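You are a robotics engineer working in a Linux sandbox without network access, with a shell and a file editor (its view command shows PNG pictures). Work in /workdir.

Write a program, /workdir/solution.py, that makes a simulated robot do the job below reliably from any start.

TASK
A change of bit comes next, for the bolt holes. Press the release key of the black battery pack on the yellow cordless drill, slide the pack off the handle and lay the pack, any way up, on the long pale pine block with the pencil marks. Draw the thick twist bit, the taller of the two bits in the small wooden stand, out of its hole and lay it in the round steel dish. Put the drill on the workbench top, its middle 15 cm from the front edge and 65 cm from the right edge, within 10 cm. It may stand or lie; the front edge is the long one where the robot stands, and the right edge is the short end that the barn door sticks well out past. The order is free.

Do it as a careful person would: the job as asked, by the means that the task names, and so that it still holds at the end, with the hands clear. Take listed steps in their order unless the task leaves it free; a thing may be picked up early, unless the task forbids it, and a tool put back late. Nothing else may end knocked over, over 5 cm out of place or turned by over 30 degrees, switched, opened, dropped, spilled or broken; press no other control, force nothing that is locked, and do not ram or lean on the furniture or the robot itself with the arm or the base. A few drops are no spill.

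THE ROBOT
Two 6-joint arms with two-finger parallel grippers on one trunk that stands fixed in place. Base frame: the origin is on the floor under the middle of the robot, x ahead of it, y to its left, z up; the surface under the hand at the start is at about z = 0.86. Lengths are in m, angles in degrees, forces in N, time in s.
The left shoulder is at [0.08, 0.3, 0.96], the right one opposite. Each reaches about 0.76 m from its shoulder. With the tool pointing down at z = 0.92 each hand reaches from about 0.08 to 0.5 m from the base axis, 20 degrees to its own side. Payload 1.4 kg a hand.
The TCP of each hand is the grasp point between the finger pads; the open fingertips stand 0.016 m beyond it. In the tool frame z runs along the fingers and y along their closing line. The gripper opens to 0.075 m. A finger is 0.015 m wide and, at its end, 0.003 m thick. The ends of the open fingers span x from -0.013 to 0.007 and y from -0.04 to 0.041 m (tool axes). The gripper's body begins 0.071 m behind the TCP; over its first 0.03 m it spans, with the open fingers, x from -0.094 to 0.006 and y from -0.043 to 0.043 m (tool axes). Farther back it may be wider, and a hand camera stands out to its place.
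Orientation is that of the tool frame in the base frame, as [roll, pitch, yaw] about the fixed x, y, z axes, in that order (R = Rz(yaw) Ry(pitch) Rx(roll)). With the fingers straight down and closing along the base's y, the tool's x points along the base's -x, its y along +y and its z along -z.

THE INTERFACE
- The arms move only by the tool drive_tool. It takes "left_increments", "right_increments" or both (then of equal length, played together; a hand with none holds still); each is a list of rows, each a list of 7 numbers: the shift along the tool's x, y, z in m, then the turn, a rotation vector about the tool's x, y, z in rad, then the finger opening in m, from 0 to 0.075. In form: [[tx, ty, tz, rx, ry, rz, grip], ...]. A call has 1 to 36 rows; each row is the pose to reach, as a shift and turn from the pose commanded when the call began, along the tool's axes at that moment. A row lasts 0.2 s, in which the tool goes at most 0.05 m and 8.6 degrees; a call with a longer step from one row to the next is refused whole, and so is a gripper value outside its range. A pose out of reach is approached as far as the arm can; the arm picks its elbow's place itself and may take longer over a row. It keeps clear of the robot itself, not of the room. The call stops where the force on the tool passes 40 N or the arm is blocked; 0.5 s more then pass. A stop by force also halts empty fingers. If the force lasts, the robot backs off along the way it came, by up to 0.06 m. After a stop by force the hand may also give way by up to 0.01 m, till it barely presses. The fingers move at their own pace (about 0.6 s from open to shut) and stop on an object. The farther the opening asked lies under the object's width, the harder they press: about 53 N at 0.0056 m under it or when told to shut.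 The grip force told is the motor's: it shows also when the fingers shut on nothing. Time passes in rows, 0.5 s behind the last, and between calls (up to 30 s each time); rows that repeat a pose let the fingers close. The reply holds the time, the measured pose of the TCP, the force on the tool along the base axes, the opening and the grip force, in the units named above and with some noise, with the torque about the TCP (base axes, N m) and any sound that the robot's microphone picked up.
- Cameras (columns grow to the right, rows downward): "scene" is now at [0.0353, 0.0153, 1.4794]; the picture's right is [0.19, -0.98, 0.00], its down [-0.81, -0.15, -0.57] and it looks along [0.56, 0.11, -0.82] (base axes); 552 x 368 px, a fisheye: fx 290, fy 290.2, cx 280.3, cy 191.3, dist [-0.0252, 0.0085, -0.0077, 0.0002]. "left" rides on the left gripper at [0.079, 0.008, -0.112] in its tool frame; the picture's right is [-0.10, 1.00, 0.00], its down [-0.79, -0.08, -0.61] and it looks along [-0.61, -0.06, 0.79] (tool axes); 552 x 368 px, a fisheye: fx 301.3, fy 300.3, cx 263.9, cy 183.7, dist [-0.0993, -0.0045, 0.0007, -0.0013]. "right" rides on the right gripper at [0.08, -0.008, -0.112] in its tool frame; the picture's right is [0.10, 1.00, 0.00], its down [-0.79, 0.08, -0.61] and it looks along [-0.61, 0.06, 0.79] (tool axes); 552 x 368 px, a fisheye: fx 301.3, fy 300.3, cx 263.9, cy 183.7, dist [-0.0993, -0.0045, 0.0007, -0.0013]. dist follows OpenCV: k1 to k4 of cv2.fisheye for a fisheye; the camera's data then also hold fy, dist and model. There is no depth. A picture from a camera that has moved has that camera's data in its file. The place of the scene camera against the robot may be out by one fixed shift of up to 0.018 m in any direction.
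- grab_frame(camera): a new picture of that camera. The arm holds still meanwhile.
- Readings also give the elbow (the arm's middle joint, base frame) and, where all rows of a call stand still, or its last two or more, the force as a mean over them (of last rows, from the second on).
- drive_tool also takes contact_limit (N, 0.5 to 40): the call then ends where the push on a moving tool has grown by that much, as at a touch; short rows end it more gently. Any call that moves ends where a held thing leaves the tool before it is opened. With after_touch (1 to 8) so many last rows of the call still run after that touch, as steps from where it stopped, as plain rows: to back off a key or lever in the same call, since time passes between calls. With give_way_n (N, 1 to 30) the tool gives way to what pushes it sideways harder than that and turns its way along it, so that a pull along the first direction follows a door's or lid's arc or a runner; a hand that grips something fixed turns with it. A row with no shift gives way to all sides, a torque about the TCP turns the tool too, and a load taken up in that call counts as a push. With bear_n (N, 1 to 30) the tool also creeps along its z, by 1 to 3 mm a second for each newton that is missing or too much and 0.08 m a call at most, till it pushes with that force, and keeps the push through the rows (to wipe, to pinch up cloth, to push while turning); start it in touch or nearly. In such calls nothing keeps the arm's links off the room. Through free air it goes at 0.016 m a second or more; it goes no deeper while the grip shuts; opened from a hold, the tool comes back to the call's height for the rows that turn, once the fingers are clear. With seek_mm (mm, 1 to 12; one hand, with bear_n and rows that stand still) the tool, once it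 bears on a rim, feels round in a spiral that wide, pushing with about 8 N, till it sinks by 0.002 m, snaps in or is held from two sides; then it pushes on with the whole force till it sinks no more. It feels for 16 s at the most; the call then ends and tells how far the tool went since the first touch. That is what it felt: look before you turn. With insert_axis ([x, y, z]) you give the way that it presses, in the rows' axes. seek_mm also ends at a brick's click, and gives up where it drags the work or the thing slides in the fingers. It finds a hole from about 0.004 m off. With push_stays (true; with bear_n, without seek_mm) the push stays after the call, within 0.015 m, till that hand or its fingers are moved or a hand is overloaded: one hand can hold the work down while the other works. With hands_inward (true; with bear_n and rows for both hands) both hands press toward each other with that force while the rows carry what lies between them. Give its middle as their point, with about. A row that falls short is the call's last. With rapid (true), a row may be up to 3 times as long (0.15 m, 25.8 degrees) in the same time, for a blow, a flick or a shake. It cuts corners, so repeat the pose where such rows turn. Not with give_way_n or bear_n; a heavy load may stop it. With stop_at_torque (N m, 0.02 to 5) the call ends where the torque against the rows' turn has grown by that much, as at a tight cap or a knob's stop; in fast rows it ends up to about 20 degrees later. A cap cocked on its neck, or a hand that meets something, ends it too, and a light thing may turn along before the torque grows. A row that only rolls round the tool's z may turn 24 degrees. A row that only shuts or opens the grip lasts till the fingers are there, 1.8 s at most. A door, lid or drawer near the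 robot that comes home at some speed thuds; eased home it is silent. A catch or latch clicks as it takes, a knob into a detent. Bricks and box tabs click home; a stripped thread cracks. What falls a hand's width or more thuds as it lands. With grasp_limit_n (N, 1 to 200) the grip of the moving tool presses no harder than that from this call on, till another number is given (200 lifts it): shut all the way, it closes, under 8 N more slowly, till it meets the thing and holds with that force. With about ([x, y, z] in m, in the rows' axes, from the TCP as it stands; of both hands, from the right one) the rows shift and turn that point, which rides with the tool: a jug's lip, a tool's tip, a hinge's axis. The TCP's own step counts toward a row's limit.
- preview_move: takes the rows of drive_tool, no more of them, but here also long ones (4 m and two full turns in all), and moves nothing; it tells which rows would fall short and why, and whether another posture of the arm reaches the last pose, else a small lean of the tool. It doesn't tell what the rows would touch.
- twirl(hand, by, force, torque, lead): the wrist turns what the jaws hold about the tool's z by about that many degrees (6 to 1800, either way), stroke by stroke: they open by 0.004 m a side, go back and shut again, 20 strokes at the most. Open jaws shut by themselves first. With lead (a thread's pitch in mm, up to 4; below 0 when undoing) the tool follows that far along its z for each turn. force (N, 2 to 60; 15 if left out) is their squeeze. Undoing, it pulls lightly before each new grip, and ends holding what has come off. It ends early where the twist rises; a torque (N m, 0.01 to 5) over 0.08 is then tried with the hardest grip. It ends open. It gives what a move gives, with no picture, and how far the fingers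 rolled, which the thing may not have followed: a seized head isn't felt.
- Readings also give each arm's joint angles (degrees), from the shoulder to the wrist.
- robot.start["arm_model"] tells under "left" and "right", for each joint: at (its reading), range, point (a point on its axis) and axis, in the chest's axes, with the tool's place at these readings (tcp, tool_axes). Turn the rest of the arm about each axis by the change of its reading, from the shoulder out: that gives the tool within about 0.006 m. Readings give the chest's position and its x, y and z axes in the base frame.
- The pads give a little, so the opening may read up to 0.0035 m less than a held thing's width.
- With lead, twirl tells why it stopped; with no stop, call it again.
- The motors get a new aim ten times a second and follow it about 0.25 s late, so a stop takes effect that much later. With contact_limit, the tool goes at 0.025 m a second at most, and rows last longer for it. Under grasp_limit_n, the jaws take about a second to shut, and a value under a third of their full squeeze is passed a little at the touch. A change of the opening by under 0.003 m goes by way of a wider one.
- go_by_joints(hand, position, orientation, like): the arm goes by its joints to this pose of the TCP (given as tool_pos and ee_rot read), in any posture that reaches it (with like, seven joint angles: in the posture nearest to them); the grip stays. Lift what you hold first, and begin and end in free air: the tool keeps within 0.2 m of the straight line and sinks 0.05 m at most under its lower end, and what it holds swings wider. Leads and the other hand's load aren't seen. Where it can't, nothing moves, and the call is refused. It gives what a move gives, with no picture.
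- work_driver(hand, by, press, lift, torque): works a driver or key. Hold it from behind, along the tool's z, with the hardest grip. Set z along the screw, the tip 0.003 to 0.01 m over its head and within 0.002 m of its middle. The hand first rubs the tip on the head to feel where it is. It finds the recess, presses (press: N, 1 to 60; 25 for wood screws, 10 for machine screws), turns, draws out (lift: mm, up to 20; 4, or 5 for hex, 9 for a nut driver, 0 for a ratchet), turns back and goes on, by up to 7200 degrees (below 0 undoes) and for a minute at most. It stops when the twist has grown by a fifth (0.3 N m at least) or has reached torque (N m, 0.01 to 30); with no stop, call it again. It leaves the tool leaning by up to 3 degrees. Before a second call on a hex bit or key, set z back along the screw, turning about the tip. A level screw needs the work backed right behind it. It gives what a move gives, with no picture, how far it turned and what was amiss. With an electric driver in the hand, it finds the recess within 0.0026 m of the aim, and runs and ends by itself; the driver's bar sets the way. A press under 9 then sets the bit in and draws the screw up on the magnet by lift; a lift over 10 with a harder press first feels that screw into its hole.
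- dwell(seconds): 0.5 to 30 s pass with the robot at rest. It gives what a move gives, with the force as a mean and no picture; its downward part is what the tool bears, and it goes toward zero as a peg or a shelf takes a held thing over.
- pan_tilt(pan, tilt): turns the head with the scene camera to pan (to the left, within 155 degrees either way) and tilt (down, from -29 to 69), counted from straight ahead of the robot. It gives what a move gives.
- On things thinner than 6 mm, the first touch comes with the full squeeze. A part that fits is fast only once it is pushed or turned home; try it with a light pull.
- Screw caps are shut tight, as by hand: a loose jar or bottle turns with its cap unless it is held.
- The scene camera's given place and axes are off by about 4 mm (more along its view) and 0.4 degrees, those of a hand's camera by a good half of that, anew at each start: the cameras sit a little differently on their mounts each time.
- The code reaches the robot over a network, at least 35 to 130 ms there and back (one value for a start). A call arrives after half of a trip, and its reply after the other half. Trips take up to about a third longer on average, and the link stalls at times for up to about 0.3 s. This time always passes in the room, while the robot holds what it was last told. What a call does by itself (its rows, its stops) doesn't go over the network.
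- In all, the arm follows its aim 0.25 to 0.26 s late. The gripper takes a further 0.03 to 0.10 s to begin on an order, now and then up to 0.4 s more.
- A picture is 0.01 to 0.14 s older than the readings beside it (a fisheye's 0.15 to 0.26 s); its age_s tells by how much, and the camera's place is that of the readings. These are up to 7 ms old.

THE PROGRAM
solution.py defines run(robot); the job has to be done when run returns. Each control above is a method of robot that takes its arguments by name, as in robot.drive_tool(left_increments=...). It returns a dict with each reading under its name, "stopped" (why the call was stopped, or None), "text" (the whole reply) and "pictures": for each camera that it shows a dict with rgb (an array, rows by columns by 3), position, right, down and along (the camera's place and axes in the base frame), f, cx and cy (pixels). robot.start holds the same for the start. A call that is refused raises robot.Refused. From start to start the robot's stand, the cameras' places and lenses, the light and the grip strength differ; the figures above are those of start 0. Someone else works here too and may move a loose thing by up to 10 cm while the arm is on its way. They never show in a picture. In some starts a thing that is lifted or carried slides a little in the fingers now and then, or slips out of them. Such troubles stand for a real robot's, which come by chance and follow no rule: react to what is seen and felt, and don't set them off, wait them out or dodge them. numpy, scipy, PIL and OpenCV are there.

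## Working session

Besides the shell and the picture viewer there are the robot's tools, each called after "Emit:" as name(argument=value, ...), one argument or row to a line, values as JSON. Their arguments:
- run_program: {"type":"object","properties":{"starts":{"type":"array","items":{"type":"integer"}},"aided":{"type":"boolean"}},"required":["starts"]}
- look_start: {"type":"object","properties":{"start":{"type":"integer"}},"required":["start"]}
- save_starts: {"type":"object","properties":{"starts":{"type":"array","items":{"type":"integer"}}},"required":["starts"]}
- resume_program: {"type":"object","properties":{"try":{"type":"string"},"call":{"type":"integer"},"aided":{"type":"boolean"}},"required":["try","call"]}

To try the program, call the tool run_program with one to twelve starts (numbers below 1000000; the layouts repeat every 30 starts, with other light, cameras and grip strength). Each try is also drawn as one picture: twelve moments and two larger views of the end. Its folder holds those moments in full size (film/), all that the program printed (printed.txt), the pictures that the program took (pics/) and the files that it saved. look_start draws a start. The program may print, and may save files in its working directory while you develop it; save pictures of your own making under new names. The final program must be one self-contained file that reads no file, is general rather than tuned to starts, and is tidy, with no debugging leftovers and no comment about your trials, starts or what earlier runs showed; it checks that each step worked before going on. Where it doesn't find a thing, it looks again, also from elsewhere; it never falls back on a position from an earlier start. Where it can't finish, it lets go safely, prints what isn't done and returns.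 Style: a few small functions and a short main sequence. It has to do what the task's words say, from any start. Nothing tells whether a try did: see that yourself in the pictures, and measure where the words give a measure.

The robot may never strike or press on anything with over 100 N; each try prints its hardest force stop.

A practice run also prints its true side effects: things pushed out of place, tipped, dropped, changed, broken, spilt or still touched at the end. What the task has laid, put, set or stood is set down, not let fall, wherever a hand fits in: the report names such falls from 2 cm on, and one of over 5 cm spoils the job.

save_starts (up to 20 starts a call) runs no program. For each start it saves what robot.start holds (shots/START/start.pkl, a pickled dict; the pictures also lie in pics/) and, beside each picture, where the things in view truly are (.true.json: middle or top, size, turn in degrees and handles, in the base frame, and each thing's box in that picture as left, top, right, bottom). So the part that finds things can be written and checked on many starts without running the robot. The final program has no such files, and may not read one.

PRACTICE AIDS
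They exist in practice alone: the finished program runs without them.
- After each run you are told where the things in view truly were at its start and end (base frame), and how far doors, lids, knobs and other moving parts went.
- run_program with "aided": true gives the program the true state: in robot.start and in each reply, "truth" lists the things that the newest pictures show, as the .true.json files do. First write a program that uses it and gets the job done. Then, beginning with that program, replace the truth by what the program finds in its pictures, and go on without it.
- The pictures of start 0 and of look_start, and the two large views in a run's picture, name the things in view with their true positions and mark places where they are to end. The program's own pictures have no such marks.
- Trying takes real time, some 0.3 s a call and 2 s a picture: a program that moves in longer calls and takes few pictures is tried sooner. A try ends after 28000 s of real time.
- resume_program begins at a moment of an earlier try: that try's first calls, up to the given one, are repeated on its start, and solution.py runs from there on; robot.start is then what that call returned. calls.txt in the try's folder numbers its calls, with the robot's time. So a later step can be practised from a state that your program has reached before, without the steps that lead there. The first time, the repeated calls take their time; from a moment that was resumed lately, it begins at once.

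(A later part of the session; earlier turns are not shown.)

View /workdir/pics/z.png

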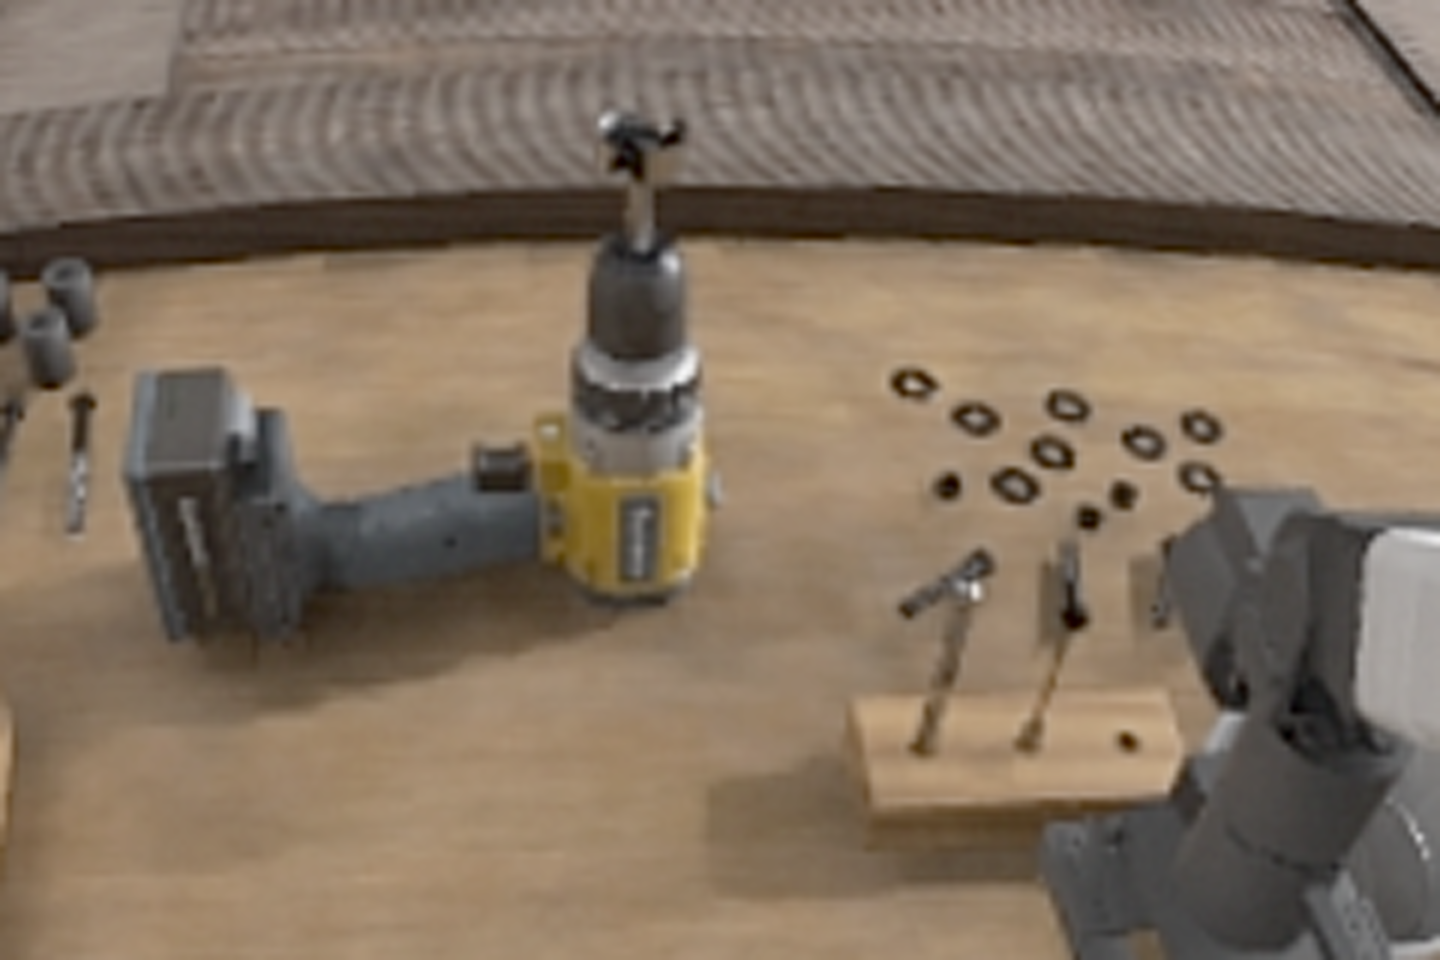

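```bash
mkdir -p /workdir/dev && cd /workdir/dev && cat > base0.py <<'EOF'
import numpy as np, cv2, pickle, time
from scipy.spatial.transform import Rotation as Rot
def rv(v): return Rot.from_rotvec(v).as_matrix()
def logR(R): return Rot.from_matrix(R).as_rotvec()
def unit(v): v=np.asarray(v,float); return v/np.linalg.norm(v)
def rpy(a): return Rot.from_euler('xyz',a,degrees=True).as_matrix()
def tool(head,pitch,roll=0,side=0):
    R0=np.diag([-1.,1,-1])
    r=np.radians
    return rv([0,0,r(head)])@rv([0,-r(pitch),0])@rv([r(side),0,0])@R0@rv([0,0,r(roll)])
class Kin:
    def __init__(s,m,chest):
        s.idx=[i for i in range(7) if np.linalg.norm(m['axis'][i])>.5]
        s.at=np.radians(m['at'])[s.idx]; s.rng=np.radians(m['range'])[s.idx]
        s.pt=np.array(m['point'])[s.idx]+chest; s.ax=np.array([unit(m['axis'][i]) for i in s.idx])
        s.tcp=np.array(m['tcp'])+chest; s.R=Rot.from_matrix(np.array(m['tool_axes']).T).as_matrix()
    def fk(s,q):
        R=np.eye(3); t=np.zeros(3); P=[];A=[]
        Rs=Rot.from_rotvec(s.ax*(q-s.at)[:,None]).as_matrix()
        for i in range(6):
            P.append(R@s.pt[i]+t); A.append(R@s.ax[i])
            t=t+R@(s.pt[i]-Rs[i]@s.pt[i]); R=R@Rs[i]
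        return R@s.tcp+t,R@s.R,np.array(P),np.array(A)
    def ik(s,p,R,q=None,n=60):
        q=np.array(s.at if q is None else q,float)
        for _ in range(n):
            p1,R1,P,A=s.fk(q)
            e=np.r_[p-p1,.25*logR(R@R1.T)]
            if np.linalg.norm(e)<2e-4: return q,True
            J=np.vstack([np.cross(A,p1-P).T,.25*A.T])
            d=J.T@np.linalg.solve(J@J.T+1e-4*np.eye(6),e)
            q=np.clip(q+d*min(1,.4/np.abs(d).max()),s.rng[:,0],s.rng[:,1])
        return q,False
class Arm:
    def __init__(s,robot,side):
        s.r=robot; s.side=side; s.last=robot.start
        s.p,s.R=s.meas(); s.grip=.075
    def meas(s,rep=None):
        rep=rep or s.last
        return np.array(rep[s.side+'_tool_pos']),rpy(rep[s.side+'_ee_rot'])
    def move(s,p=None,R=None,grip=None,step=.03,ang=7,hold=0,quiet=False,**kw):
        p=s.p if p is None else np.array(p,float); R=s.R if R is None else R
        if grip is not None: s.grip=grip
        w=logR(s.R.T@R); d=p-s.p
        n=int(max(1,np.ceil(np.linalg.norm(d)/step),np.ceil(np.degrees(np.linalg.norm(w))/ang)))
        path=[(s.p+d*k/n,s.R@rv(w*k/n)) for k in range(1,n+1)]; path+=[path[-1]]*hold
        for i in range(0,len(path),36):
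            part=path[i:i+36]
            rows=[[*map(float,s.R.T@(a-s.p)),*map(float,logR(s.R.T@B)),float(s.grip)] for a,B in part]
            rep=s.r.drive_tool(**{s.side+'_increments':rows},**kw); s.last=rep
            s.p,s.R=part[-1]
            if rep['stopped']:
                print('STOP',rep['stopped']); s.p,s.R=s.meas(); break
        if not quiet: s.show()
        return rep
    def show(s):
        rep=s.last; mp,mR=s.meas()
        print(f"t={rep['t']} {s.side} cmd {s.p.round(4)} err {((mp-s.p)*1000).round(1)} rot {np.degrees(logR(mR@s.R.T)).round(1)} F {rep[s.side+'_ft_force']} T {rep[s.side+'_torque']} open {rep[s.side+'_opening']} gf {rep[s.side+'_gripper_force']}")
EOF
cat > e1.py <<'EOF'
def run(robot):
    L=Arm(robot,'left'); Rr=Arm(robot,'right'); log=[]
    def snap(c):
        r=robot.grab_frame(camera=c); log.append(r); return r
    r=L.move(L.p+[0,0,.15]); print(r['text']); print(r.keys(), r['pictures'].keys())
    Rr.move(Rr.p+[0,0,.15])
    L.move([.22,.45,1.05],tool(30,20)); Rr.move([.22,-.45,1.05],tool(-30,20))
    r=robot.pan_tilt(pan=0,tilt=48); print(r['text'],r['pictures'].keys())
    r=snap('scene'); print(r['text'],r.keys())
    T={t['name']:t for t in r['truth']}
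    pk=np.array(T['black battery pack']['centre']); dr=np.array(T['cordless drill']['centre'])
    def look(A,target,R,dist):
        cam=np.array([.079,0,-.112]); al=unit([-.3,0,.95])
        p=target-R@(cam+al*dist)
        A.move(p,R,hold=1); snap(A.side)
    print(robot.preview_move(left_increments=[[0,0,.01,0,0,0,.07],[-.9,0,.01,0,0,0,.07]]))
    L.move([.4,.3,1.12],tool(0,45))
    look(L,pk+[0,0,.02],tool(0,30),.3)
    look(L,pk+[0,0,.02],tool(0,50),.22)
    look(L,pk+[0,-.02,.02],tool(0,70),.2)
    look(L,dr+[0,0,.04],tool(0,70),.22)
    look(L,dr+[0,0,.04],tool(-20,50),.3)
    look(L,pk+[0,0,.03],tool(-60,45),.22)
    look(L,pk+[0,0,.03],tool(-90,45),.22)
    snap('scene')
    L.move([.3,.45,1.1],tool(0,30))
    Rr.move([.35,-.2,1.15],tool(20,45))
    look(Rr,pk+[0,0,.04],tool(40,45),.24)
    look(Rr,pk+[0,0,.05],tool(40,55),.19)
    snap('scene')
    for g in [.05,.025,0]:
        Rr.move(grip=g,hold=2); snap('right')
    pickle.dump(log,open('log.pkl','wb'))
EOF
cat base0.py e1.py > ../solution.py
```

```text
(no output)
```

Emit:
run_program(
  starts=[5],
  aided=true,
)

```text
start 5: the program ran to its end; ended at 39 s after 36 calls; force stops 0; side effects: none; picture: runs/004_start5/film.png
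truly, at the start (base frame, m): cordless drill middle [0.62, -0.025, 0.918], turned -180.0 degrees; black battery pack middle [0.62, 0.099, 0.924], turned -180.0 degrees; pine test block middle [0.41, 0.24, 0.879], turned -90.0 degrees; 3/8 inch twist bit middle [0.48, -0.212, 0.933], turned 180.0 degrees; steel parts dish middle [0.435, -0.409, 0.88], turned 180.0 degrees; workbench top top [0.595, 0.24, 0.86], turned -180.0 degrees; bit stand middle [0.48, -0.26, 0.877], turned -90.0 degrees; 9/16 inch spanner middle [0.665, 0.395, 0.864], turned -172.0 degrees; hex bolt middle [0.603, -0.321, 0.866], turned 83.0 degrees; hex bolt middle [0.602, -0.254, 0.866], turned -143.0 degrees; hex bolt middle [0.602, -0.373, 0.866], turned -109.0 degrees; hex bolt middle [0.582, -0.438, 0.888], turned -163.0 degrees; hex nut middle [0.651, -0.344, 0.864], turned -134.0 degrees; lag screw middle [0.718, 0.327, 0.866], turned -93.0 degrees; drill gear slider middle [0.62, -0.133, 0.916], slid to -0.0 (shut 0.0, open 0.012); hex nut middle [0.638, -0.432, 0.864], turned 180.0 degrees
truly, at the end (base frame, m): cordless drill middle [0.62, -0.025, 0.918], turned -180.0 degrees; black battery pack middle [0.62, 0.099, 0.924], turned -180.0 degrees; pine test block middle [0.41, 0.24, 0.879], turned -90.0 degrees; 3/8 inch twist bit middle [0.48, -0.212, 0.933], turned 180.0 degrees; steel parts dish middle [0.435, -0.409, 0.88], turned 180.0 degrees; workbench top top [0.595, 0.24, 0.86], turned -180.0 degrees; black battery pack release key middle [0.62, 0.077, 0.97], turned to -0.0 degrees (shut 0.0, open 9.0); drill trigger middle [0.62, -0.038, 0.935], slid to -0.0 (shut 0.0, open 0.009); drill chuck middle [0.62, -0.096, 1.03], turned to 0.0 degrees (shut 0.0, open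 360.0); chuck sleeve middle [0.62, -0.096, 1.031], turned to 0.0 degrees (shut 0.0, open 180.0); drill direction switch middle [0.615, -0.061, 0.923], slid to 0.005 (shut -0.005, open 0.005); drill clutch collar middle [0.62, -0.097, 0.992], turned to 0.0 degrees (shut 0.0, open 240.0); 35 mm Forstner bit middle [0.62, -0.095, 1.074], turned -180.0 degrees; lag screw middle [0.718, 0.181, 0.866], turned -83.0 degrees; lag screw middle [0.718, 0.228, 0.866], turned -90.0 degrees; lag screw middle [0.718, 0.251, 0.866], turned -85.0 degrees
truly, parts that move: drill gear slider slides from 0 (shut) to 12 (open) mm: -0 at the start, -0 to -0 on the way, -0 at the end; drill chuck turns from 0 (shut) to 360 (open) degrees: 0 at the start, 0 to 0 on the way, 0 at the end; chuck sleeve turns from 0 (shut) to 180 (open) degrees: 0 at the start, 0 to 0 on the way, 0 at the end; drill clutch collar turns from 0 (shut) to 240 (open) degrees: 0 at the start, 0 to 0 on the way, 0 at the end; black battery pack release key turns from 0 (shut) to 9 (open) degrees: -0 at the start, -0 to -0 on the way, -0 at the end; drill trigger slides from 0 (shut) to 9 (open) mm: -0 at the start, -0 to -0 on the way, -0 at the end; drill direction switch slides from -5 (shut) to 5 (open) mm: 5 at the start, 5 to 5 on the way, 5 at the end
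3, 'foot_top_z': [0.854, 0.878]}, {'name': 'hex bolt', 'centre': [0.603, -0.321, 0.866], 'size': [0.017, 0.014, 0.057], 'yaw': 83.0, 'tilt': 93, 'foot_top_z': [0.854, 0.878]}, {'name': 'safety goggles', 'centre': [0.42, 0.84, 0.897], 'size': [0.164, 0.159, 0.076], 'yaw': -80.0, 'tilt': 1, 'foot_top_z': [0.859, 0.936]}], 'pictures': {}}
t=11.0 left cmd [0.4  0.3  1.12] err [ -2.3  -0.2 -26.1] rot [-0.3  0.4  0.3] F [0.9, 0.6, 1.3] T [0.01, 0.13, -0.01] open 0.075 gf 0.0
t=13.2 left cmd [0.5231 0.099  1.0891] err [  4.2   9.3 -11.7] rot [-1.8 -5.1 -0.5] F [-2.8, 2.8, -1.4] T [-0.21, -0.44, -0.08] open 0.075 gf 0.2
t=14.8 left cmd [0.5533 0.099  1.0166] err [ -3.8  12.4 -24.3] rot [-0.3 -0.7 -0. ] F [4.8, -2.6, 2.6] T [-0.07, 0.08, -0.05] open 0.075 gf 0.0
t=16.3 left cmd [0.5525 0.079  0.9886] err [ -4.5  12.6 -22.4] rot [-0.3 -1.2  0.2] F [2.2, -0.4, 0.6] T [-0.05, 0.07, -0.07] open 0.075 gf 0.0
t=18.0 left cmd [ 0.5325 -0.025   1.0034] err [ -6.1  15.1 -20.5] rot [-0.3 -1.6 -0.3] F [-2.5, 4.7, -1.3] T [-0.04, -0.03, -0.05] open 0.075 gf 0.0
t=19.9 left cmd [0.4878 0.0231 1.0612] err [ -6.7  11.3 -33.7] rot [ 0.1 -0.8  0.4] F [-1.4, -0.1, -1.7] T [-0.04, -0.04, 0.02] open 0.075 gf 0.1
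t=22.0 left cmd [0.5899 0.1511 1.0322] err [ -7.7  14.6 -19.6] rot [ 0.2 -1.2  0.4] F [-6.2, -1.0, -3.3] T [0.06, -0.03, 0.11] open 0.075 gf 0.1
t=23.3 left cmd [0.62   0.1591 1.0322] err [-27.8   6.  -12.6] rot [-0.3 -3.1 22.7] F [-4.7, 0.5, 0.9] T [0.0, -0.09, 0.03] open 0.075 gf 0.0
t=27.1 left cmd [0.3  0.45 1.1 ] err [-115.3 -138.3  -27.4] rot [-0.4 -2.  21.9] F [-0.1, -1.9, 3.0] T [-0.01, -0.05, -0.04] open 0.075 gf 0.1
t=29.8 right cmd [ 0.35 -0.2   1.15] err [-3.7 -1.2 -2. ] rot [ 0.1  0.7 -0.2] F [-4.5, -2.4, -6.1] T [0.05, 0.06, -0.01] open 0.075 gf 0.0
t=32.6 right cmd [0.5603 0.0489 1.0514] err [-18.8 -26.9  16.9] rot [ 0.8 -1.3 -2.6] F [-4.7, -3.4, -2.7] T [0.03, -0.1, -0.07] open 0.075 gf 0.0
t=33.9 right cmd [0.5862 0.0706 1.0315] err [-15.8 -25.7  -3.8] rot [-1.1  1.  -2.1] F [12.8, 9.0, 4.7] T [-0.08, 0.09, -0.05] open 0.075 gf 0.1
t=35.5 right cmd [0.5862 0.0706 1.0315] err [-17.9 -26.5   0.1] rot [-0.9  0.6 -2.1] F [7.3, 4.5, 2.3] T [-0.02, 0.09, -0.03] open 0.0501 gf 0.0
t=37.0 right cmd [0.5862 0.0706 1.0315] err [-17.9 -26.3   0.2] rot [-0.7  0.6 -2.3] F [7.2, 4.1, 2.5] T [-0.01, 0.03, -0.05] open 0.0249 gf 0.0
t=38.5 right cmd [0.5862 0.0706 1.0315] err [-18.8 -26.7   0.8] rot [-0.7  0.9 -2.2] F [-1.6, -1.5, -2.2] T [-0.01, -0.04, 0.04] open 0.0 gf 40.7
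```

```bash
cd /workdir/runs/004_start5; ls . pics film | head -80; cut -c1-600 printed.txt | head -75; cut -c1-200 calls.txt | head -20
```

```text
.:
calls.txt
film
film.png
log.pkl
pics
printed.txt
solution.py

film:
00_0s.png
01_5s.png
02_5s.png
03_8s.png
04_15s.png
05_20s.png
06_20s.png
07_23s.png
08_30s.png
09_34s.png
10_34s.png
11_39s.png

pics:
000_left.json
000_left.png
000_right.json
000_right.png
000_scene.json
000_scene.png
007_scene.json
007_scene.png
011_left.json
011_left.png
014_left.json
014_left.png
016_left.json
016_left.png
018_left.json
018_left.png
021_left.json
021_left.png
023_left.json
023_left.png
025_left.json
025_left.png
026_scene.json
026_scene.png
031_right.json
031_right.png
033_right.json
033_right.png
034_scene.json
034_scene.png
036_right.json
036_right.png
038_right.json
038_right.png
040_right.json
040_right.png
t=1.8 left cmd [0.3814 0.4076 1.0363] err [  4.4   0.4 -23.1] rot [ 0.5 -1.7  0. ] F [0.9, 0.6, -0.3] T [0.0, -0.16, -0.01] open 0.075 gf 0.1
t: 1.8
left_tool_pos: [0.3858, 0.408, 1.0132]
left_ee_rot: [179.6, 2.5, 179.4]
left_ft_force: [0.9, 0.6, -0.3]
left_torque: [0.0, -0.16, -0.01]
left_opening: 0.075
left_gripper_force: 0.1
left_joint angles: [-16.4, 24.3, 0.0, 66.9, 86.3, 89.6, -17.0]
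left_elbow: [0.1829, 0.3362, 1.201]
left hand out of reach, approached as far as the arm can: row 6 (row 6: joint 4 at its end (1 is at the shoulder); short by 0.024 m and 0.0 degrees)
right_tool_pos: [0.3074, -0.2999, 0.8845]
right_ee_rot: [-179.6, 0.4, -179.4]
right_ft_force: [0.0, -0.1, -0.7]
right_torque: [0.02, 0.0, 0.03]
right_opening: 0.075
right_gripper_force: 0.1
right_joint angles: [0.3, 7.9, 0.0, 118.3, 53.4, 90.4, -0.3]
right_elbow: [0.1161, -0.3, 1.2209]
left joints allow a turn about the tool's z of: [100.0, -140.0]
chest position: [-0.0002, -0.0, 0.9601]
chest axes: [[1.0, 0.0, 0.0], [0.0, 1.0, 0.0], [0.0, 0.0, 1.0]]
head pan, tilt: [4.7, 45.2]
dict_keys(['stopped', 'text', 't', 'left_tool_pos', 'left_ee_rot', 'left_ft_force', 'left_torque', 'left_opening', 'left_gripper_force', 'left_joint angles', 'left_elbow', 'left hand out of reach, approached as far as the arm can', 'right_tool_pos', 'right_ee_rot', 'right_ft_force', 'right_torque', 'right_opening', 'right_gripper_force', 'right_joint angles', 'right_elbow', "left joints allow a turn about the tool's z of", 'chest position', 'chest axes', 'head pan, tilt', 'truth', 'pictures']) dict_keys([])
t=3.6 right cmd [ 0.3073 -0.3001  1.0345] err [-1.6 -2.2 -0.5] rot [-0.1 -0.1 -0.1] F [-2.0, 1.1, -1.0] T [-0.03, -0.06, -0.1] open 0.075 gf 0.0
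t=5.4 left cmd [0.22 0.45 1.05] err [  1.   -0.2 -21.8] rot [-0.   0.6  0. ] F [3.0, 2.3, 3.6] T [0.03, 0.12, 0.11] open 0.075 gf 0.0
t=7.2 right cmd [ 0.22 -0.45  1.05] err [-0.  -0.9 -0.5] rot [-0.1  0.3 -0. ] F [0.8, 1.6, -0.7] T [-0.09, 0.05, -0.06] open 0.075 gf 0.0
t: 8.4
left_tool_pos: [0.2209, 0.4498, 1.0281]
left_ee_rot: [179.6, 19.5, -150.0]
left_ft_force: [1.8, 0.9, 1.8]
left_torque: [0.0, 0.09, 0.01]
left_opening: 0.075
left_gripper_force: 0.2
left_joint angles: [-43.6, -18.4, 0.0, 108.7, 70.7, 85.8, -12.9]
left_elbow: [0.014, 0.2561, 1.2109]
right_tool_pos: [0.2199, -0.4509, 1.0495]
right_ee_rot: [-179.7, 19.8, 150.0]
right_ft_force: [0.9, -0.1, 1.0]
right_torque: [-0.01, 0.08, -0.07]
right_opening: 0.075
right_gripper_force: 0.1
right_joint angles: [-44.1, -17.4, 0.0, 103.0, 75.1, 85.5, -13.3]
right_elbow: [0.0179, -0.2592, 1.212]
chest position: [-0.0002, -0.0, 0.9601]
chest axes: [[1.0, 0.0, 0.0], [0.0, 1.0, 0.0], [0.0, 0.0, 1.0]]
head pan, tilt: [0.1, 48.1] dict_keys([])
taken dict_keys(['stopped', 'text', 'taken', 'truth', 'pictures'])
{'stopped': None, 'text': 'left hand would fall short: row 2 (row 2: joint 4 at its end (1 is at the shoulder); short by 0.705 m and 0.0 degrees; no clear posture reaches the last pose from here)', 'left hand would fall short': 'row 2 (row 2: joint 4 at its end (1 is at the shoulder); short by 0.705 m and 0.0 degrees; no clear posture reaches the last pose from here)', 'truth': [{'name': 'cordless drill', 'centre': [0.62, -0.025, 0.918], 'size': [0.068, 0.21, 0.117], 'yaw': -180.0, 'tilt': 1, 'foot_top_z': [0.857, 0.978], 'handles': [[0.62, 0.009, 0.894]]}, {'name': 'black battery pack', 'cent
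t=11.0 left cmd [0.4  0.3  1.12] err [ -2.3  -0.2 -26.1] rot [-0.3  0.4  0.3] F [0.9, 0.6, 1.3] T [0.01, 0.13, -0.01] open 0.075 gf 0.0
t=13.2 left cmd [0.5231 0.099  1.0891] err [  4.2   9.3 -11.7] rot [-1.8 -5.1 -0.5] F [-2.8, 2.8, -1.4] T [-0.21, -0.44, -0.08] open 0.075 gf 0.2
t=14.8 left cmd [0.5533 0.099  1.0166] err [ -3.8  12.4 -24.3] rot [-0.3 -0.7 -0. ] F [4.8, -2.6, 2.6] T [-0.07, 0.08, -0.05] open 0.075 gf 0.0
t=16.3 left cmd [0.5525 0.079  0.9886] err [ -4.5  12.6 -22.4] rot [-0.3 -1.2  0.2] F [2.2, -0.4, 0.6] T [-0.05, 0.07, -0.07] open 0.075 gf 0.0
t=18.0 left cmd [ 0.5325 -0.025   1.0034] err [ -6.1  15.1 -20.5] rot [-0.3 -1.6 -0.3] F [-2.5, 4.7, -1.3] T [-0.04, -0.03, -0.05] open 0.075 gf 0.0
t=19.9 left cmd [0.4878 0.0231 1.0612] err [ -6.7  11.3 -33.7] rot [ 0.1 -0.8  0.4] F [-1.4, -0.1, -1.7] T [-0.04, -0.04, 0.02] open 0.075 gf 0.1
t=22.0 left cmd [0.5899 0.1511 1.0322] err [ -7.7  14.6 -19.6] rot [ 0.2 -1.2  0.4] F [-6.2, -1.0, -3.3] T [0.06, -0.03, 0.11] open 0.075 gf 0.1
t=23.3 left cmd [0.62   0.1591 1.0322] err [-27.8   6.  -12.6] rot [-0.3 -3.1 22.7] F [-4.7, 0.5, 0.9] T [0.0, -0.09, 0.03] open 0.075 gf 0.0
t=27.1 left cmd [0.3  0.45 1.1 ] err [-115.3 -138.3  -27.4] rot [-0.4 -2.  21.9] F [-0.1, -1.9, 3.0] T [-0.01, -0.05, -0.04] open 0.075 gf 0.1
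t=29.8 right cmd [ 0.35 -0.2   1.15] err [-3.7 -1.2 -2. ] rot [ 0.1  0.7 -0.2] F [-4.5, -2.4, -6.1] T [0.05, 0.06, -0.01] open 0.075 gf 0.0
t=32.6 right cmd [0.5603 0.0489 1.0514] err [-18.8 -26.9  16.9] rot [ 0.8 -1.3 -2.6] F [-4.7, -3.4, -2.7] T [0.03, -0.1, -0.07] open 0.075 gf 0.0
t=33.9 right cmd [0.5862 0.0706 1.0315] err [-15.8 -25.7  -3.8] rot [-1.1  1.  -2.1] F [12.8, 9.0, 4.7] T [-0.08, 0.09, -0.05] open 0.075 gf 0.1
t=35.5 right cmd [0.5862 0.0706 1.0315] err [-17.9 -26.5   0.1] rot [-0.9  0.6 -2.1] F [7.3, 4.5, 2.3] T [-0.02, 0.09, -0.03] open 0.0501 gf 0.0
t=37.0 right cmd [0.5862 0.0706 1.0315] err [-17.9 -26.3   0.2] rot [-0.7  0.6 -2.3] F [7.2, 4.1, 2.5] T [-0.01, 0.03, -0.05] open 0.0249 gf 0.0
t=38.5 right cmd [0.5862 0.0706 1.0315] err [-18.8 -26.7   0.8] rot [-0.7  0.9 -2.2] F [-1.6, -1.5, -2.2] T [-0.01, -0.04, 0.04] open 0.0 gf 40.7
1 1.8 s drive_tool
2 3.6 s drive_tool
3 5.4 s drive_tool
4 7.2 s drive_tool
5 8.4 s pan_tilt
6 8.4 s grab_frame
7 8.6 s preview_move
8 11.0 s drive_tool
9 13.2 s drive_tool
10 13.3 s grab_frame
11 14.8 s drive_tool
12 14.9 s grab_frame
13 16.3 s drive_tool
14 16.4 s grab_frame
15 18.0 s drive_tool
16 18.1 s grab_frame
17 19.9 s drive_tool
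18 20.0 s grab_frame
19 22.0 s drive_tool
20 22.1 s grab_frame
```

View /workdir/runs/004_start5/film.png

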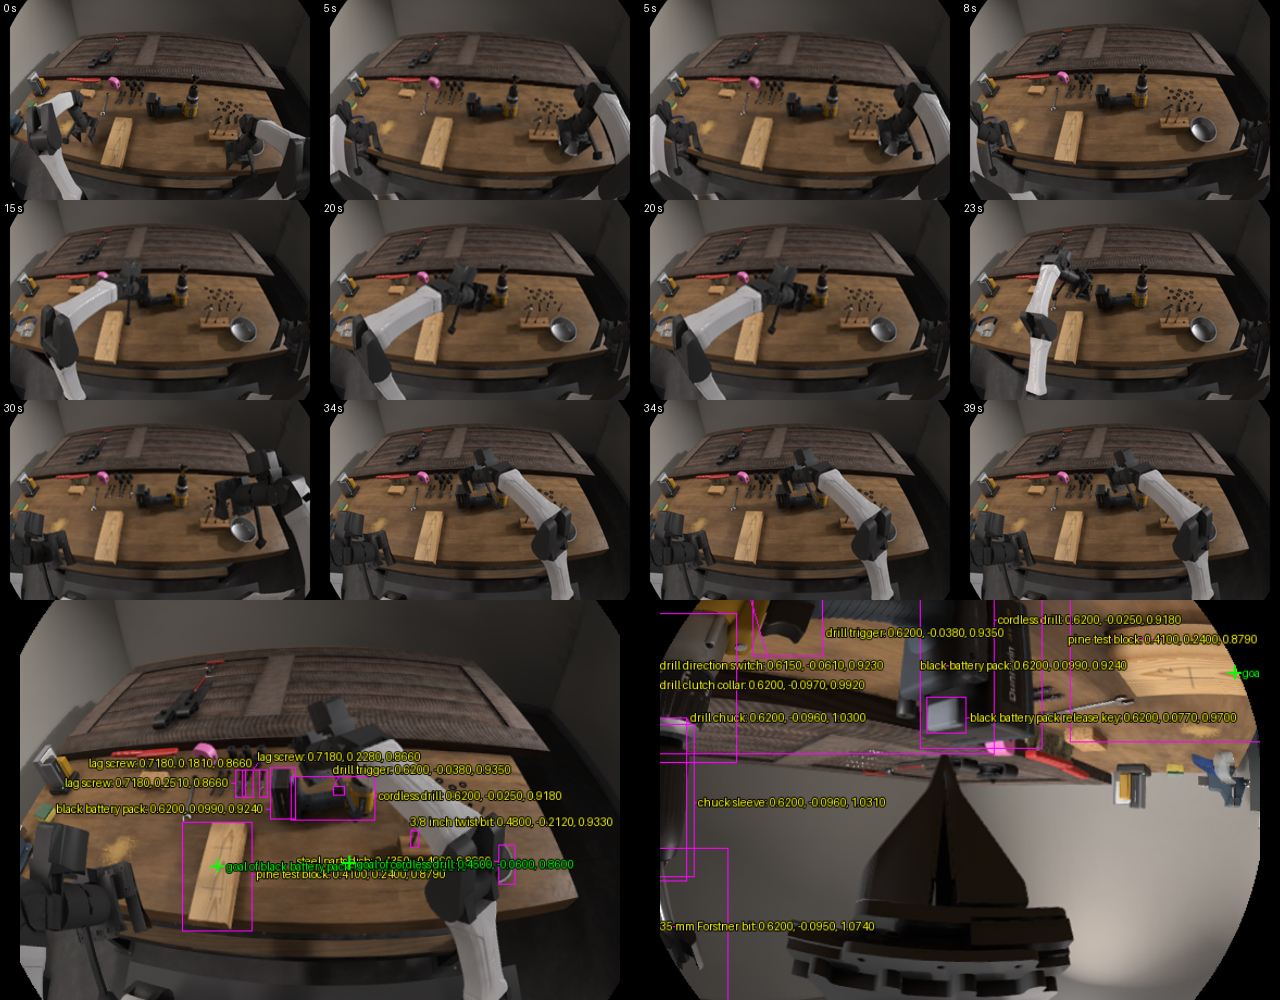

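```bash
cd /workdir; cat > dev/mont.py <<'EOF'
import sys,cv2,numpy as np,glob
def mont(files,out,cols=3,scale=1.0,gamma=.6):
    ims=[]
    for f in files:
        im=cv2.imread(f) if isinstance(f,str) else f
        if isinstance(f,str) and ('left' in f or 'right' in f): im=im[::-1,::-1]
        im=(255*(im/255.)**gamma).astype(np.uint8)
        im=cv2.resize(im,None,fx=scale,fy=scale,interpolation=cv2.INTER_CUBIC if scale>=1 else cv2.INTER_AREA)
        if ims and im.shape!=ims[0].shape: im=cv2.resize(im,ims[0].shape[1::-1])
        if isinstance(f,str): cv2.putText(im,f.split('/')[-1][:-4],(3,14),0,.5,(0,255,255),1)
        ims.append(im)
    while len(ims)%cols: ims.append(ims[0]*0)
    cv2.imwrite(out,np.vstack([np.hstack(ims[i:i+cols]) for i in range(0,len(ims),cols)]))
if __name__=='__main__':
    run=glob.glob('/workdir/runs/%03d_*'%int(sys.argv[1]))[0]
    cols=int(sys.argv[2]); sc=float(sys.argv[3])
    fs=[]
    for a in sys.argv[4:]: fs+=sorted(glob.glob(f'{run}/pics/{a}*.png'))
    mont(fs,'/workdir/pics/m.png',cols,sc)
EOF
python3 dev/mont.py 4 3 1 011 014 016 018 021 023 025 031 033
```

```text
(no output)
```

View /workdir/pics/m.png

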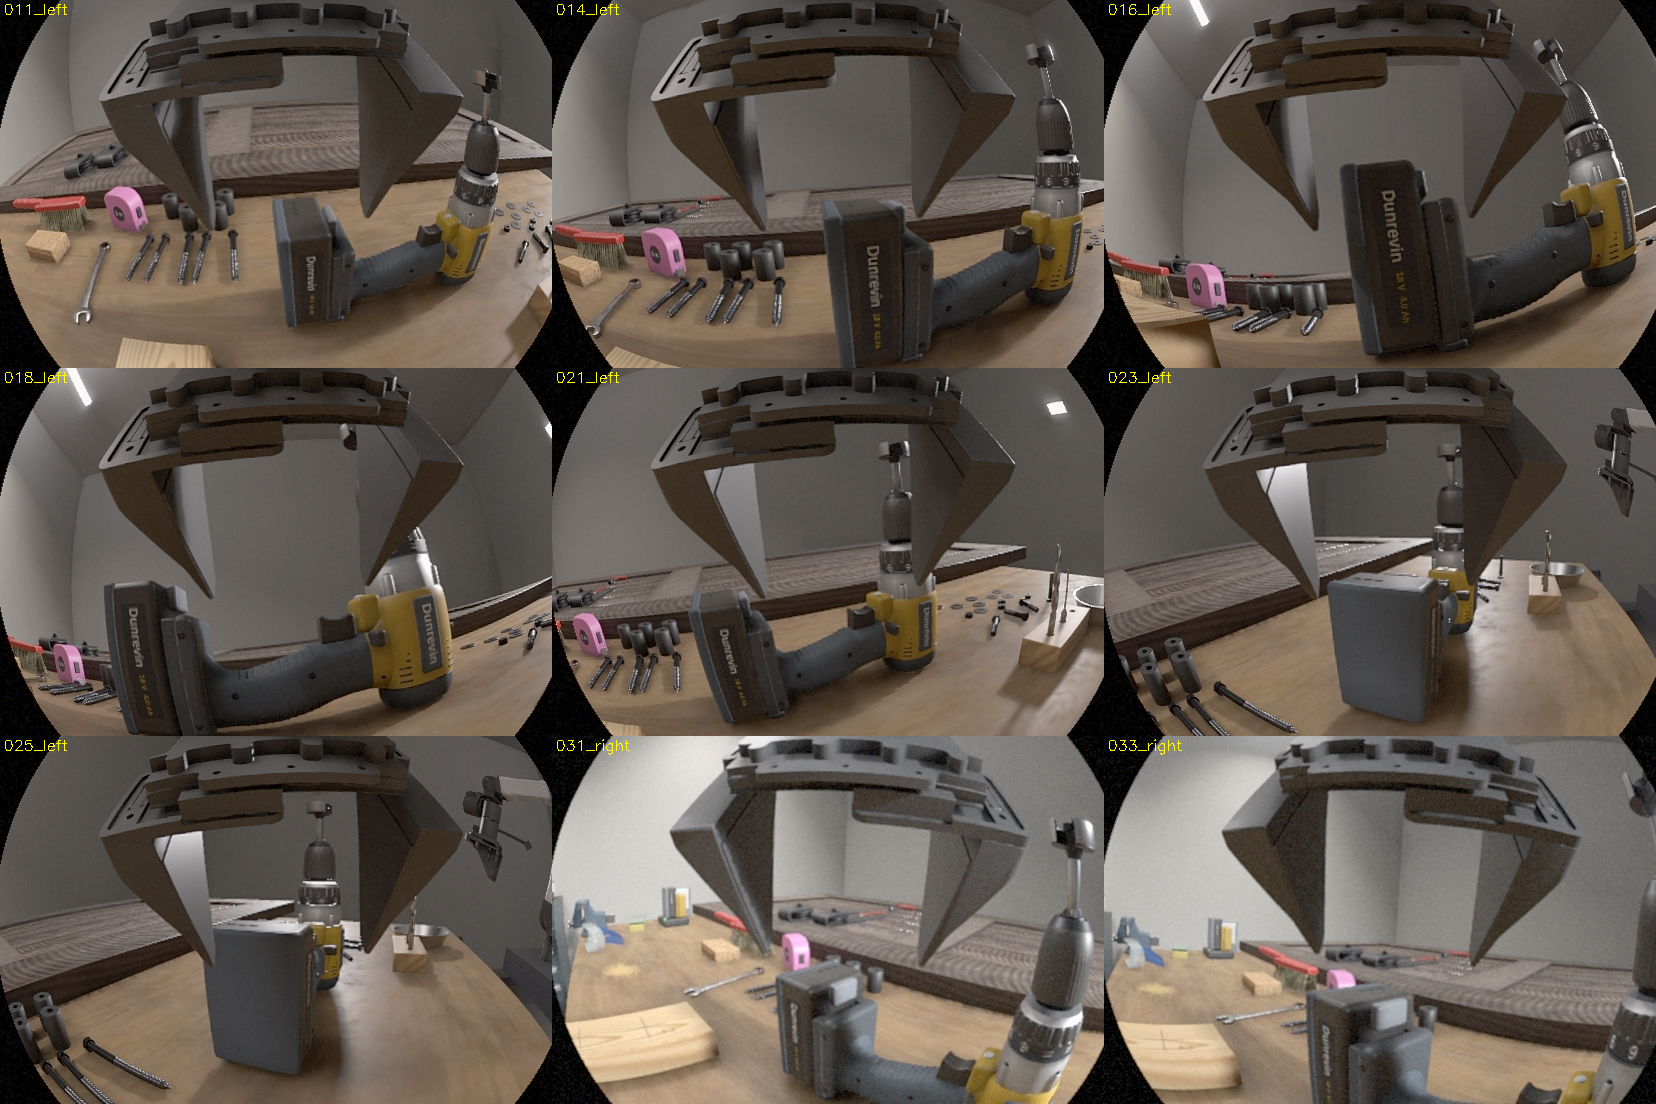

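```bash
cd /workdir; python3 -c "
import cv2,numpy as np
def g(f,x0,y0,x1,y1,s):
    im=cv2.imread('runs/004_start5/pics/'+f+'.png')[::-1,::-1][y0:y1,x0:x1]
    im=(255*(im/255.)**.5).astype(np.uint8)
    return cv2.resize(im,None,fx=s,fy=s,interpolation=cv2.INTER_CUBIC)
a=g('016_left',220,140,400,368,4); b=g('033_right',180,216,300,368,6)
cv2.imwrite('pics/z.png',np.hstack([a,b]))
import pickle
log=pickle.load(open('runs/004_start5/log.pkl','rb'))
seen=set()
for r in log:
    for t in r['truth']:
        if t['name'] not in seen: seen.add(t['name']); print(t)
print(log[1]['truth'][0])
"
```

```text
{'name': 'cordless drill', 'centre': [0.62, -0.025, 0.918], 'size': [0.068, 0.21, 0.117], 'yaw': -180.0, 'tilt': 1, 'foot_top_z': [0.857, 0.978], 'handles': [[0.62, 0.009, 0.894]]}
{'name': 'black battery pack', 'centre': [0.62, 0.099, 0.924], 'size': [0.074, 0.052, 0.113], 'yaw': -180.0, 'tilt': 1, 'foot_top_z': [0.867, 0.981]}
{'name': 'pine test block', 'centre': [0.41, 0.24, 0.879], 'size': [0.089, 0.27, 0.038], 'yaw': -90.0, 'tilt': 0, 'foot_top_z': [0.86, 0.898]}
{'name': '3/8 inch twist bit', 'centre': [0.48, -0.212, 0.933], 'size': [0.01, 0.01, 0.13], 'yaw': 180.0, 'tilt': 0, 'foot_top_z': [0.868, 0.998]}
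{'name': 'steel parts dish', 'centre': [0.435, -0.409, 0.88], 'size': [0.152, 0.148, 0.04], 'yaw': 180.0, 'tilt': 0, 'foot_top_z': [0.86, 0.9]}
{'name': 'workbench top', 'top': [0.595, 0.24, 0.86], 'size': [0.58, 1.88], 'yaw': -180.0}
{'name': 'bit stand', 'centre': [0.48, -0.26, 0.877], 'size': [0.15, 0.06, 0.034], 'yaw': -90.0, 'tilt': 0, 'foot_top_z': [0.86, 0.894]}
{'name': 'hex bolt', 'centre': [0.582, -0.438, 0.888], 'size': [0.017, 0.014, 0.057], 'yaw': -163.0, 'tilt': 0, 'foot_top_z': [0.86, 0.917]}
{'name': 'safety goggles', 'centre': [0.42, 0.84, 0.897], 'size': [0.164, 0.159, 0.076], 'yaw': -80.0, 'tilt': 1, 'foot_top_z': [0.859, 0.936]}
{'name': 'black battery pack release key', 'centre': [0.62, 0.077, 0.97], 'handles': [[0.62, 0.072, 0.971]], 'moves': 'turns', 'axis': [-1.0, 0.0, 0.0], 'pivot': [0.62, 0.079, 0.943], 'now': -0.0, 'shut_open': [0.0, 9.0]}
{'name': 'drill trigger', 'centre': [0.62, -0.038, 0.935], 'handles': [[0.62, -0.039, 0.943]], 'moves': 'slides', 'axis': [0.0, -0.02, -1.0], 'now': -0.0, 'shut_open': [0.0, 0.009]}
{'name': 'chuck sleeve', 'centre': [0.62, -0.096, 1.031], 'handles': [[0.62, -0.096, 1.027]], 'moves': 'turns', 'axis': [0.0, 0.02, 1.0], 'pivot': [0.62, -0.096, 1.032], 'now': 0.0, 'shut_open': [0.0, 180.0]}
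{'name': 'drill chuck', 'centre': [0.62, -0.096, 1.03], 'moves': 'turns', 'axis': [0.0, 0.02, 1.0], 'pivot': [0.62, -0.096, 1.006], 'now': 0.0, 'shut_open': [0.0, 360.0]}
{'name': 'drill direction switch', 'centre': [0.615, -0.061, 0.923], 'handles': [[0.642, -0.061, 0.923], [0.589, -0.061, 0.923]], 'moves': 'slides', 'axis': [-1.0, 0.0, 0.0], 'now': 0.005, 'shut_open': [-0.005, 0.005]}
{'name': '35 mm Forstner bit', 'centre': [0.62, -0.095, 1.074], 'size': [0.035, 0.035, 0.088], 'yaw': -180.0, 'tilt': 1, 'foot_top_z': [1.03, 1.119]}
{'name': 'drill clutch collar', 'centre': [0.62, -0.097, 0.992], 'handles': [[0.62, -0.097, 0.994]], 'moves': 'turns', 'axis': [0.0, 0.02, 1.0], 'pivot': [0.62, -0.097, 0.992], 'now': 0.0, 'shut_open': [0.0, 240.0]}
{'name': 'lag screw', 'centre': [0.718, 0.181, 0.866], 'size': [0.017, 0.014, 0.108], 'yaw': -83.0, 'tilt': 91, 'foot_top_z': [0.854, 0.878]}
{'name': 'drill gear slider', 'centre': [0.62, -0.133, 0.916], 'handles': [[0.62, -0.137, 0.916]], 'moves': 'slides', 'axis': [0.0, 0.02, 1.0], 'now': -0.0, 'shut_open': [0.0, 0.012]}
{'name': '1/8 inch pilot bit', 'centre': [0.48, -0.26, 0.915], 'size': [0.01, 0.01, 0.095], 'yaw': 180.0, 'tilt': 0, 'foot_top_z': [0.868, 0.963]}
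{'name': 'track spacer', 'centre': [0.805, 0.208, 0.88], 'size': [0.028, 0.028, 0.04], 'yaw': 180.0, 'tilt': 0, 'foot_top_z': [0.86, 0.9]}
{'name': '9/16 inch spanner', 'centre': [0.665, 0.395, 0.864], 'size': [0.187, 0.033, 0.01], 'yaw': -172.0, 'tilt': 1, 'foot_top_z': [0.858, 0.87], 'handles': [[0.664, 0.395, 0.864]]}
{'name': 'cordless drill', 'centre': [0.62, -0.025, 0.918], 'size': [0.068, 0.21, 0.117], 'yaw': -180.0, 'tilt': 1, 'foot_top_z': [0.857, 0.978], 'handles': [[0.62, 0.009, 0.894]]}
```

View /workdir/pics/z.png

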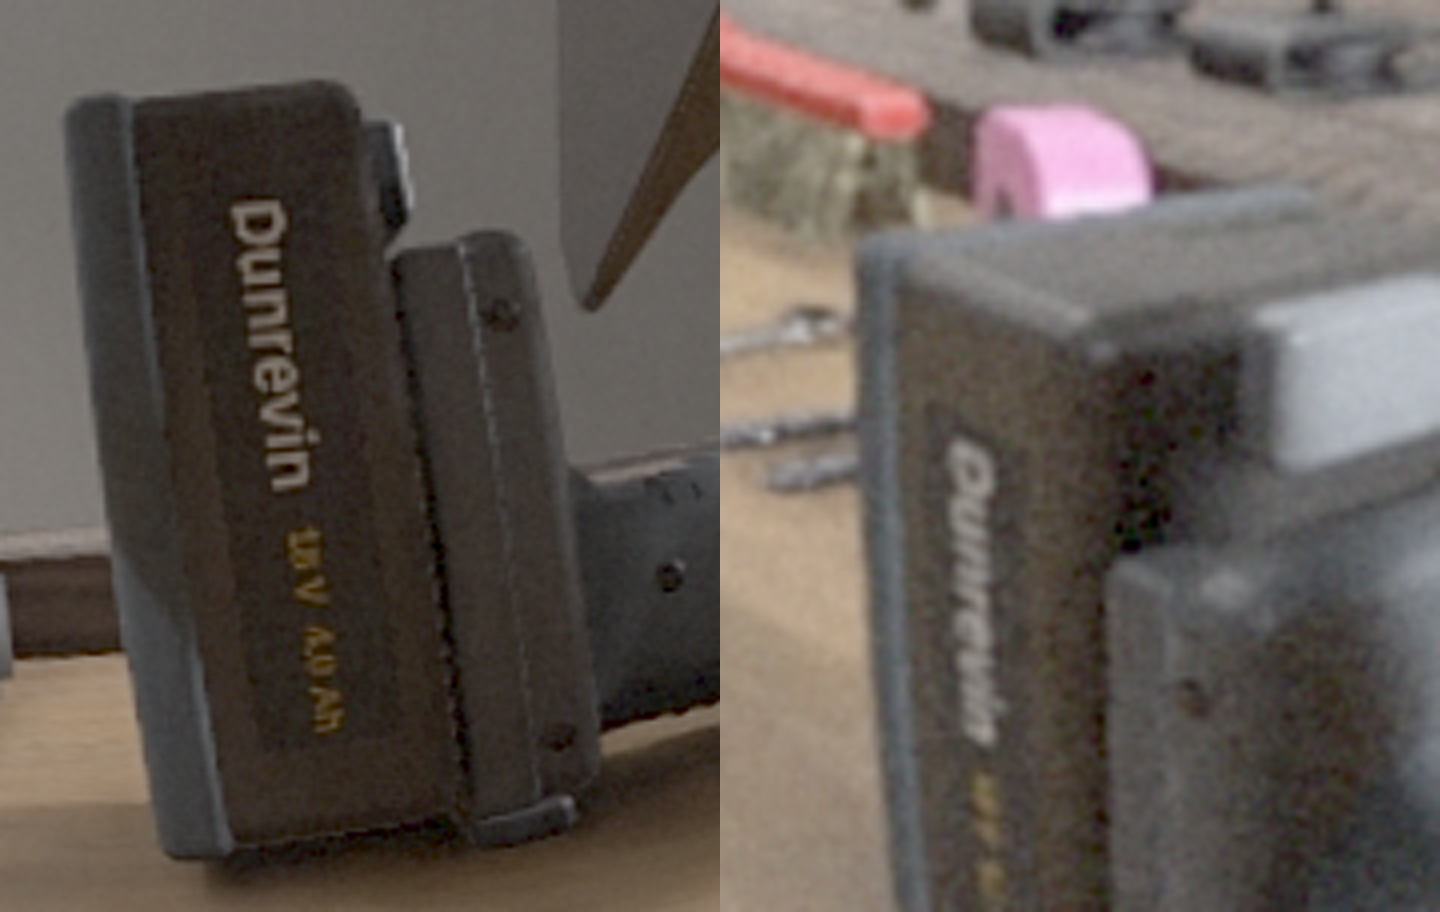

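```bash
cd /workdir/dev; cat > vis0.py <<'EOF'
from base0 import *
import itertools
def camR(c): return np.column_stack([c['right'],c['down'],c['along']])
def proj(c,P):
    X=(np.asarray(P,float)-c['position'])@camR(c)
    r=np.hypot(X[...,0],X[...,1])+1e-12; th=np.arctan2(r,X[...,2]); k=c['dist']
    t=np.minimum(th,1.45)
    d=t*(1+k[0]*t**2+k[1]*t**4+k[2]*t**6+k[3]*t**8)+(th-t)
    return np.stack([c['cx']+c['f']*d*X[...,0]/r,c['cy']+c['fy']*d*X[...,1]/r],-1)
def ray(c,uv):
    uv=np.asarray(uv,float); x=(uv[...,0]-c['cx'])/c['f']; y=(uv[...,1]-c['cy'])/c['fy']; d=np.hypot(x,y)+1e-12
    k=c['dist']; t=np.linspace(0,1.45,2000); th=np.interp(d,t*(1+k[0]*t**2+k[1]*t**4+k[2]*t**6+k[3]*t**8),t)
    return np.stack([np.sin(th)*x/d,np.sin(th)*y/d,np.cos(th)],-1)@camR(c).T
def boxedges(c,s,yaw=0):
    R=rv([0,0,np.radians(yaw)]); V=np.array(list(itertools.product([-.5,.5],repeat=3)))
    return [np.linspace(c+R@(a*s),c+R@(b*s),12) for i,a in enumerate(V) for b in V[:i] if abs(a-b).sum()==1]
def draw(im,c,lines,col=(0,255,0),s=1):
    for l in lines:
        cv2.polylines(im,[np.round(((proj(c,l)+.5)*s-.5)*16).astype(np.int32)],False,col,1,cv2.LINE_AA,4)
def bright(rgb,s=1,g=.6):
    im=(255*(rgb[...,::-1]/255.)**g).astype(np.uint8)
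    return cv2.resize(im,None,fx=s,fy=s,interpolation=cv2.INTER_CUBIC)
EOF
python3 -c "
from vis0 import *; from mont import mont
log=pickle.load(open('../runs/004_start5/log.pkl','rb'))
T={t['name']:t for r in log for t in r['truth']}
ims=[]
for r in log[:11]:
    (n,c),=r['pictures'].items()
    im=bright(c['rgb'])
    for k in ['cordless drill','black battery pack','pine test block','bit stand','3/8 inch twist bit','35 mm Forstner bit']:
        t=T[k]; draw(im,c,boxedges(np.array(t['centre']),np.array(t['size']),t['yaw'] if k!='bit stand' else 90))
    draw(im,c,[np.linspace([.305,-.7,.86],[.305,1.18,.86],50),np.linspace([.305,-.7,.86],[.885,-.7,.86],50)])
    ims.append(im if n=='scene' else im[::-1,::-1])
mont([ims[i] for i in [0,1,3,5,7,9]],'../pics/m.png',3,1,1)
"
```

```text
(no output)
```

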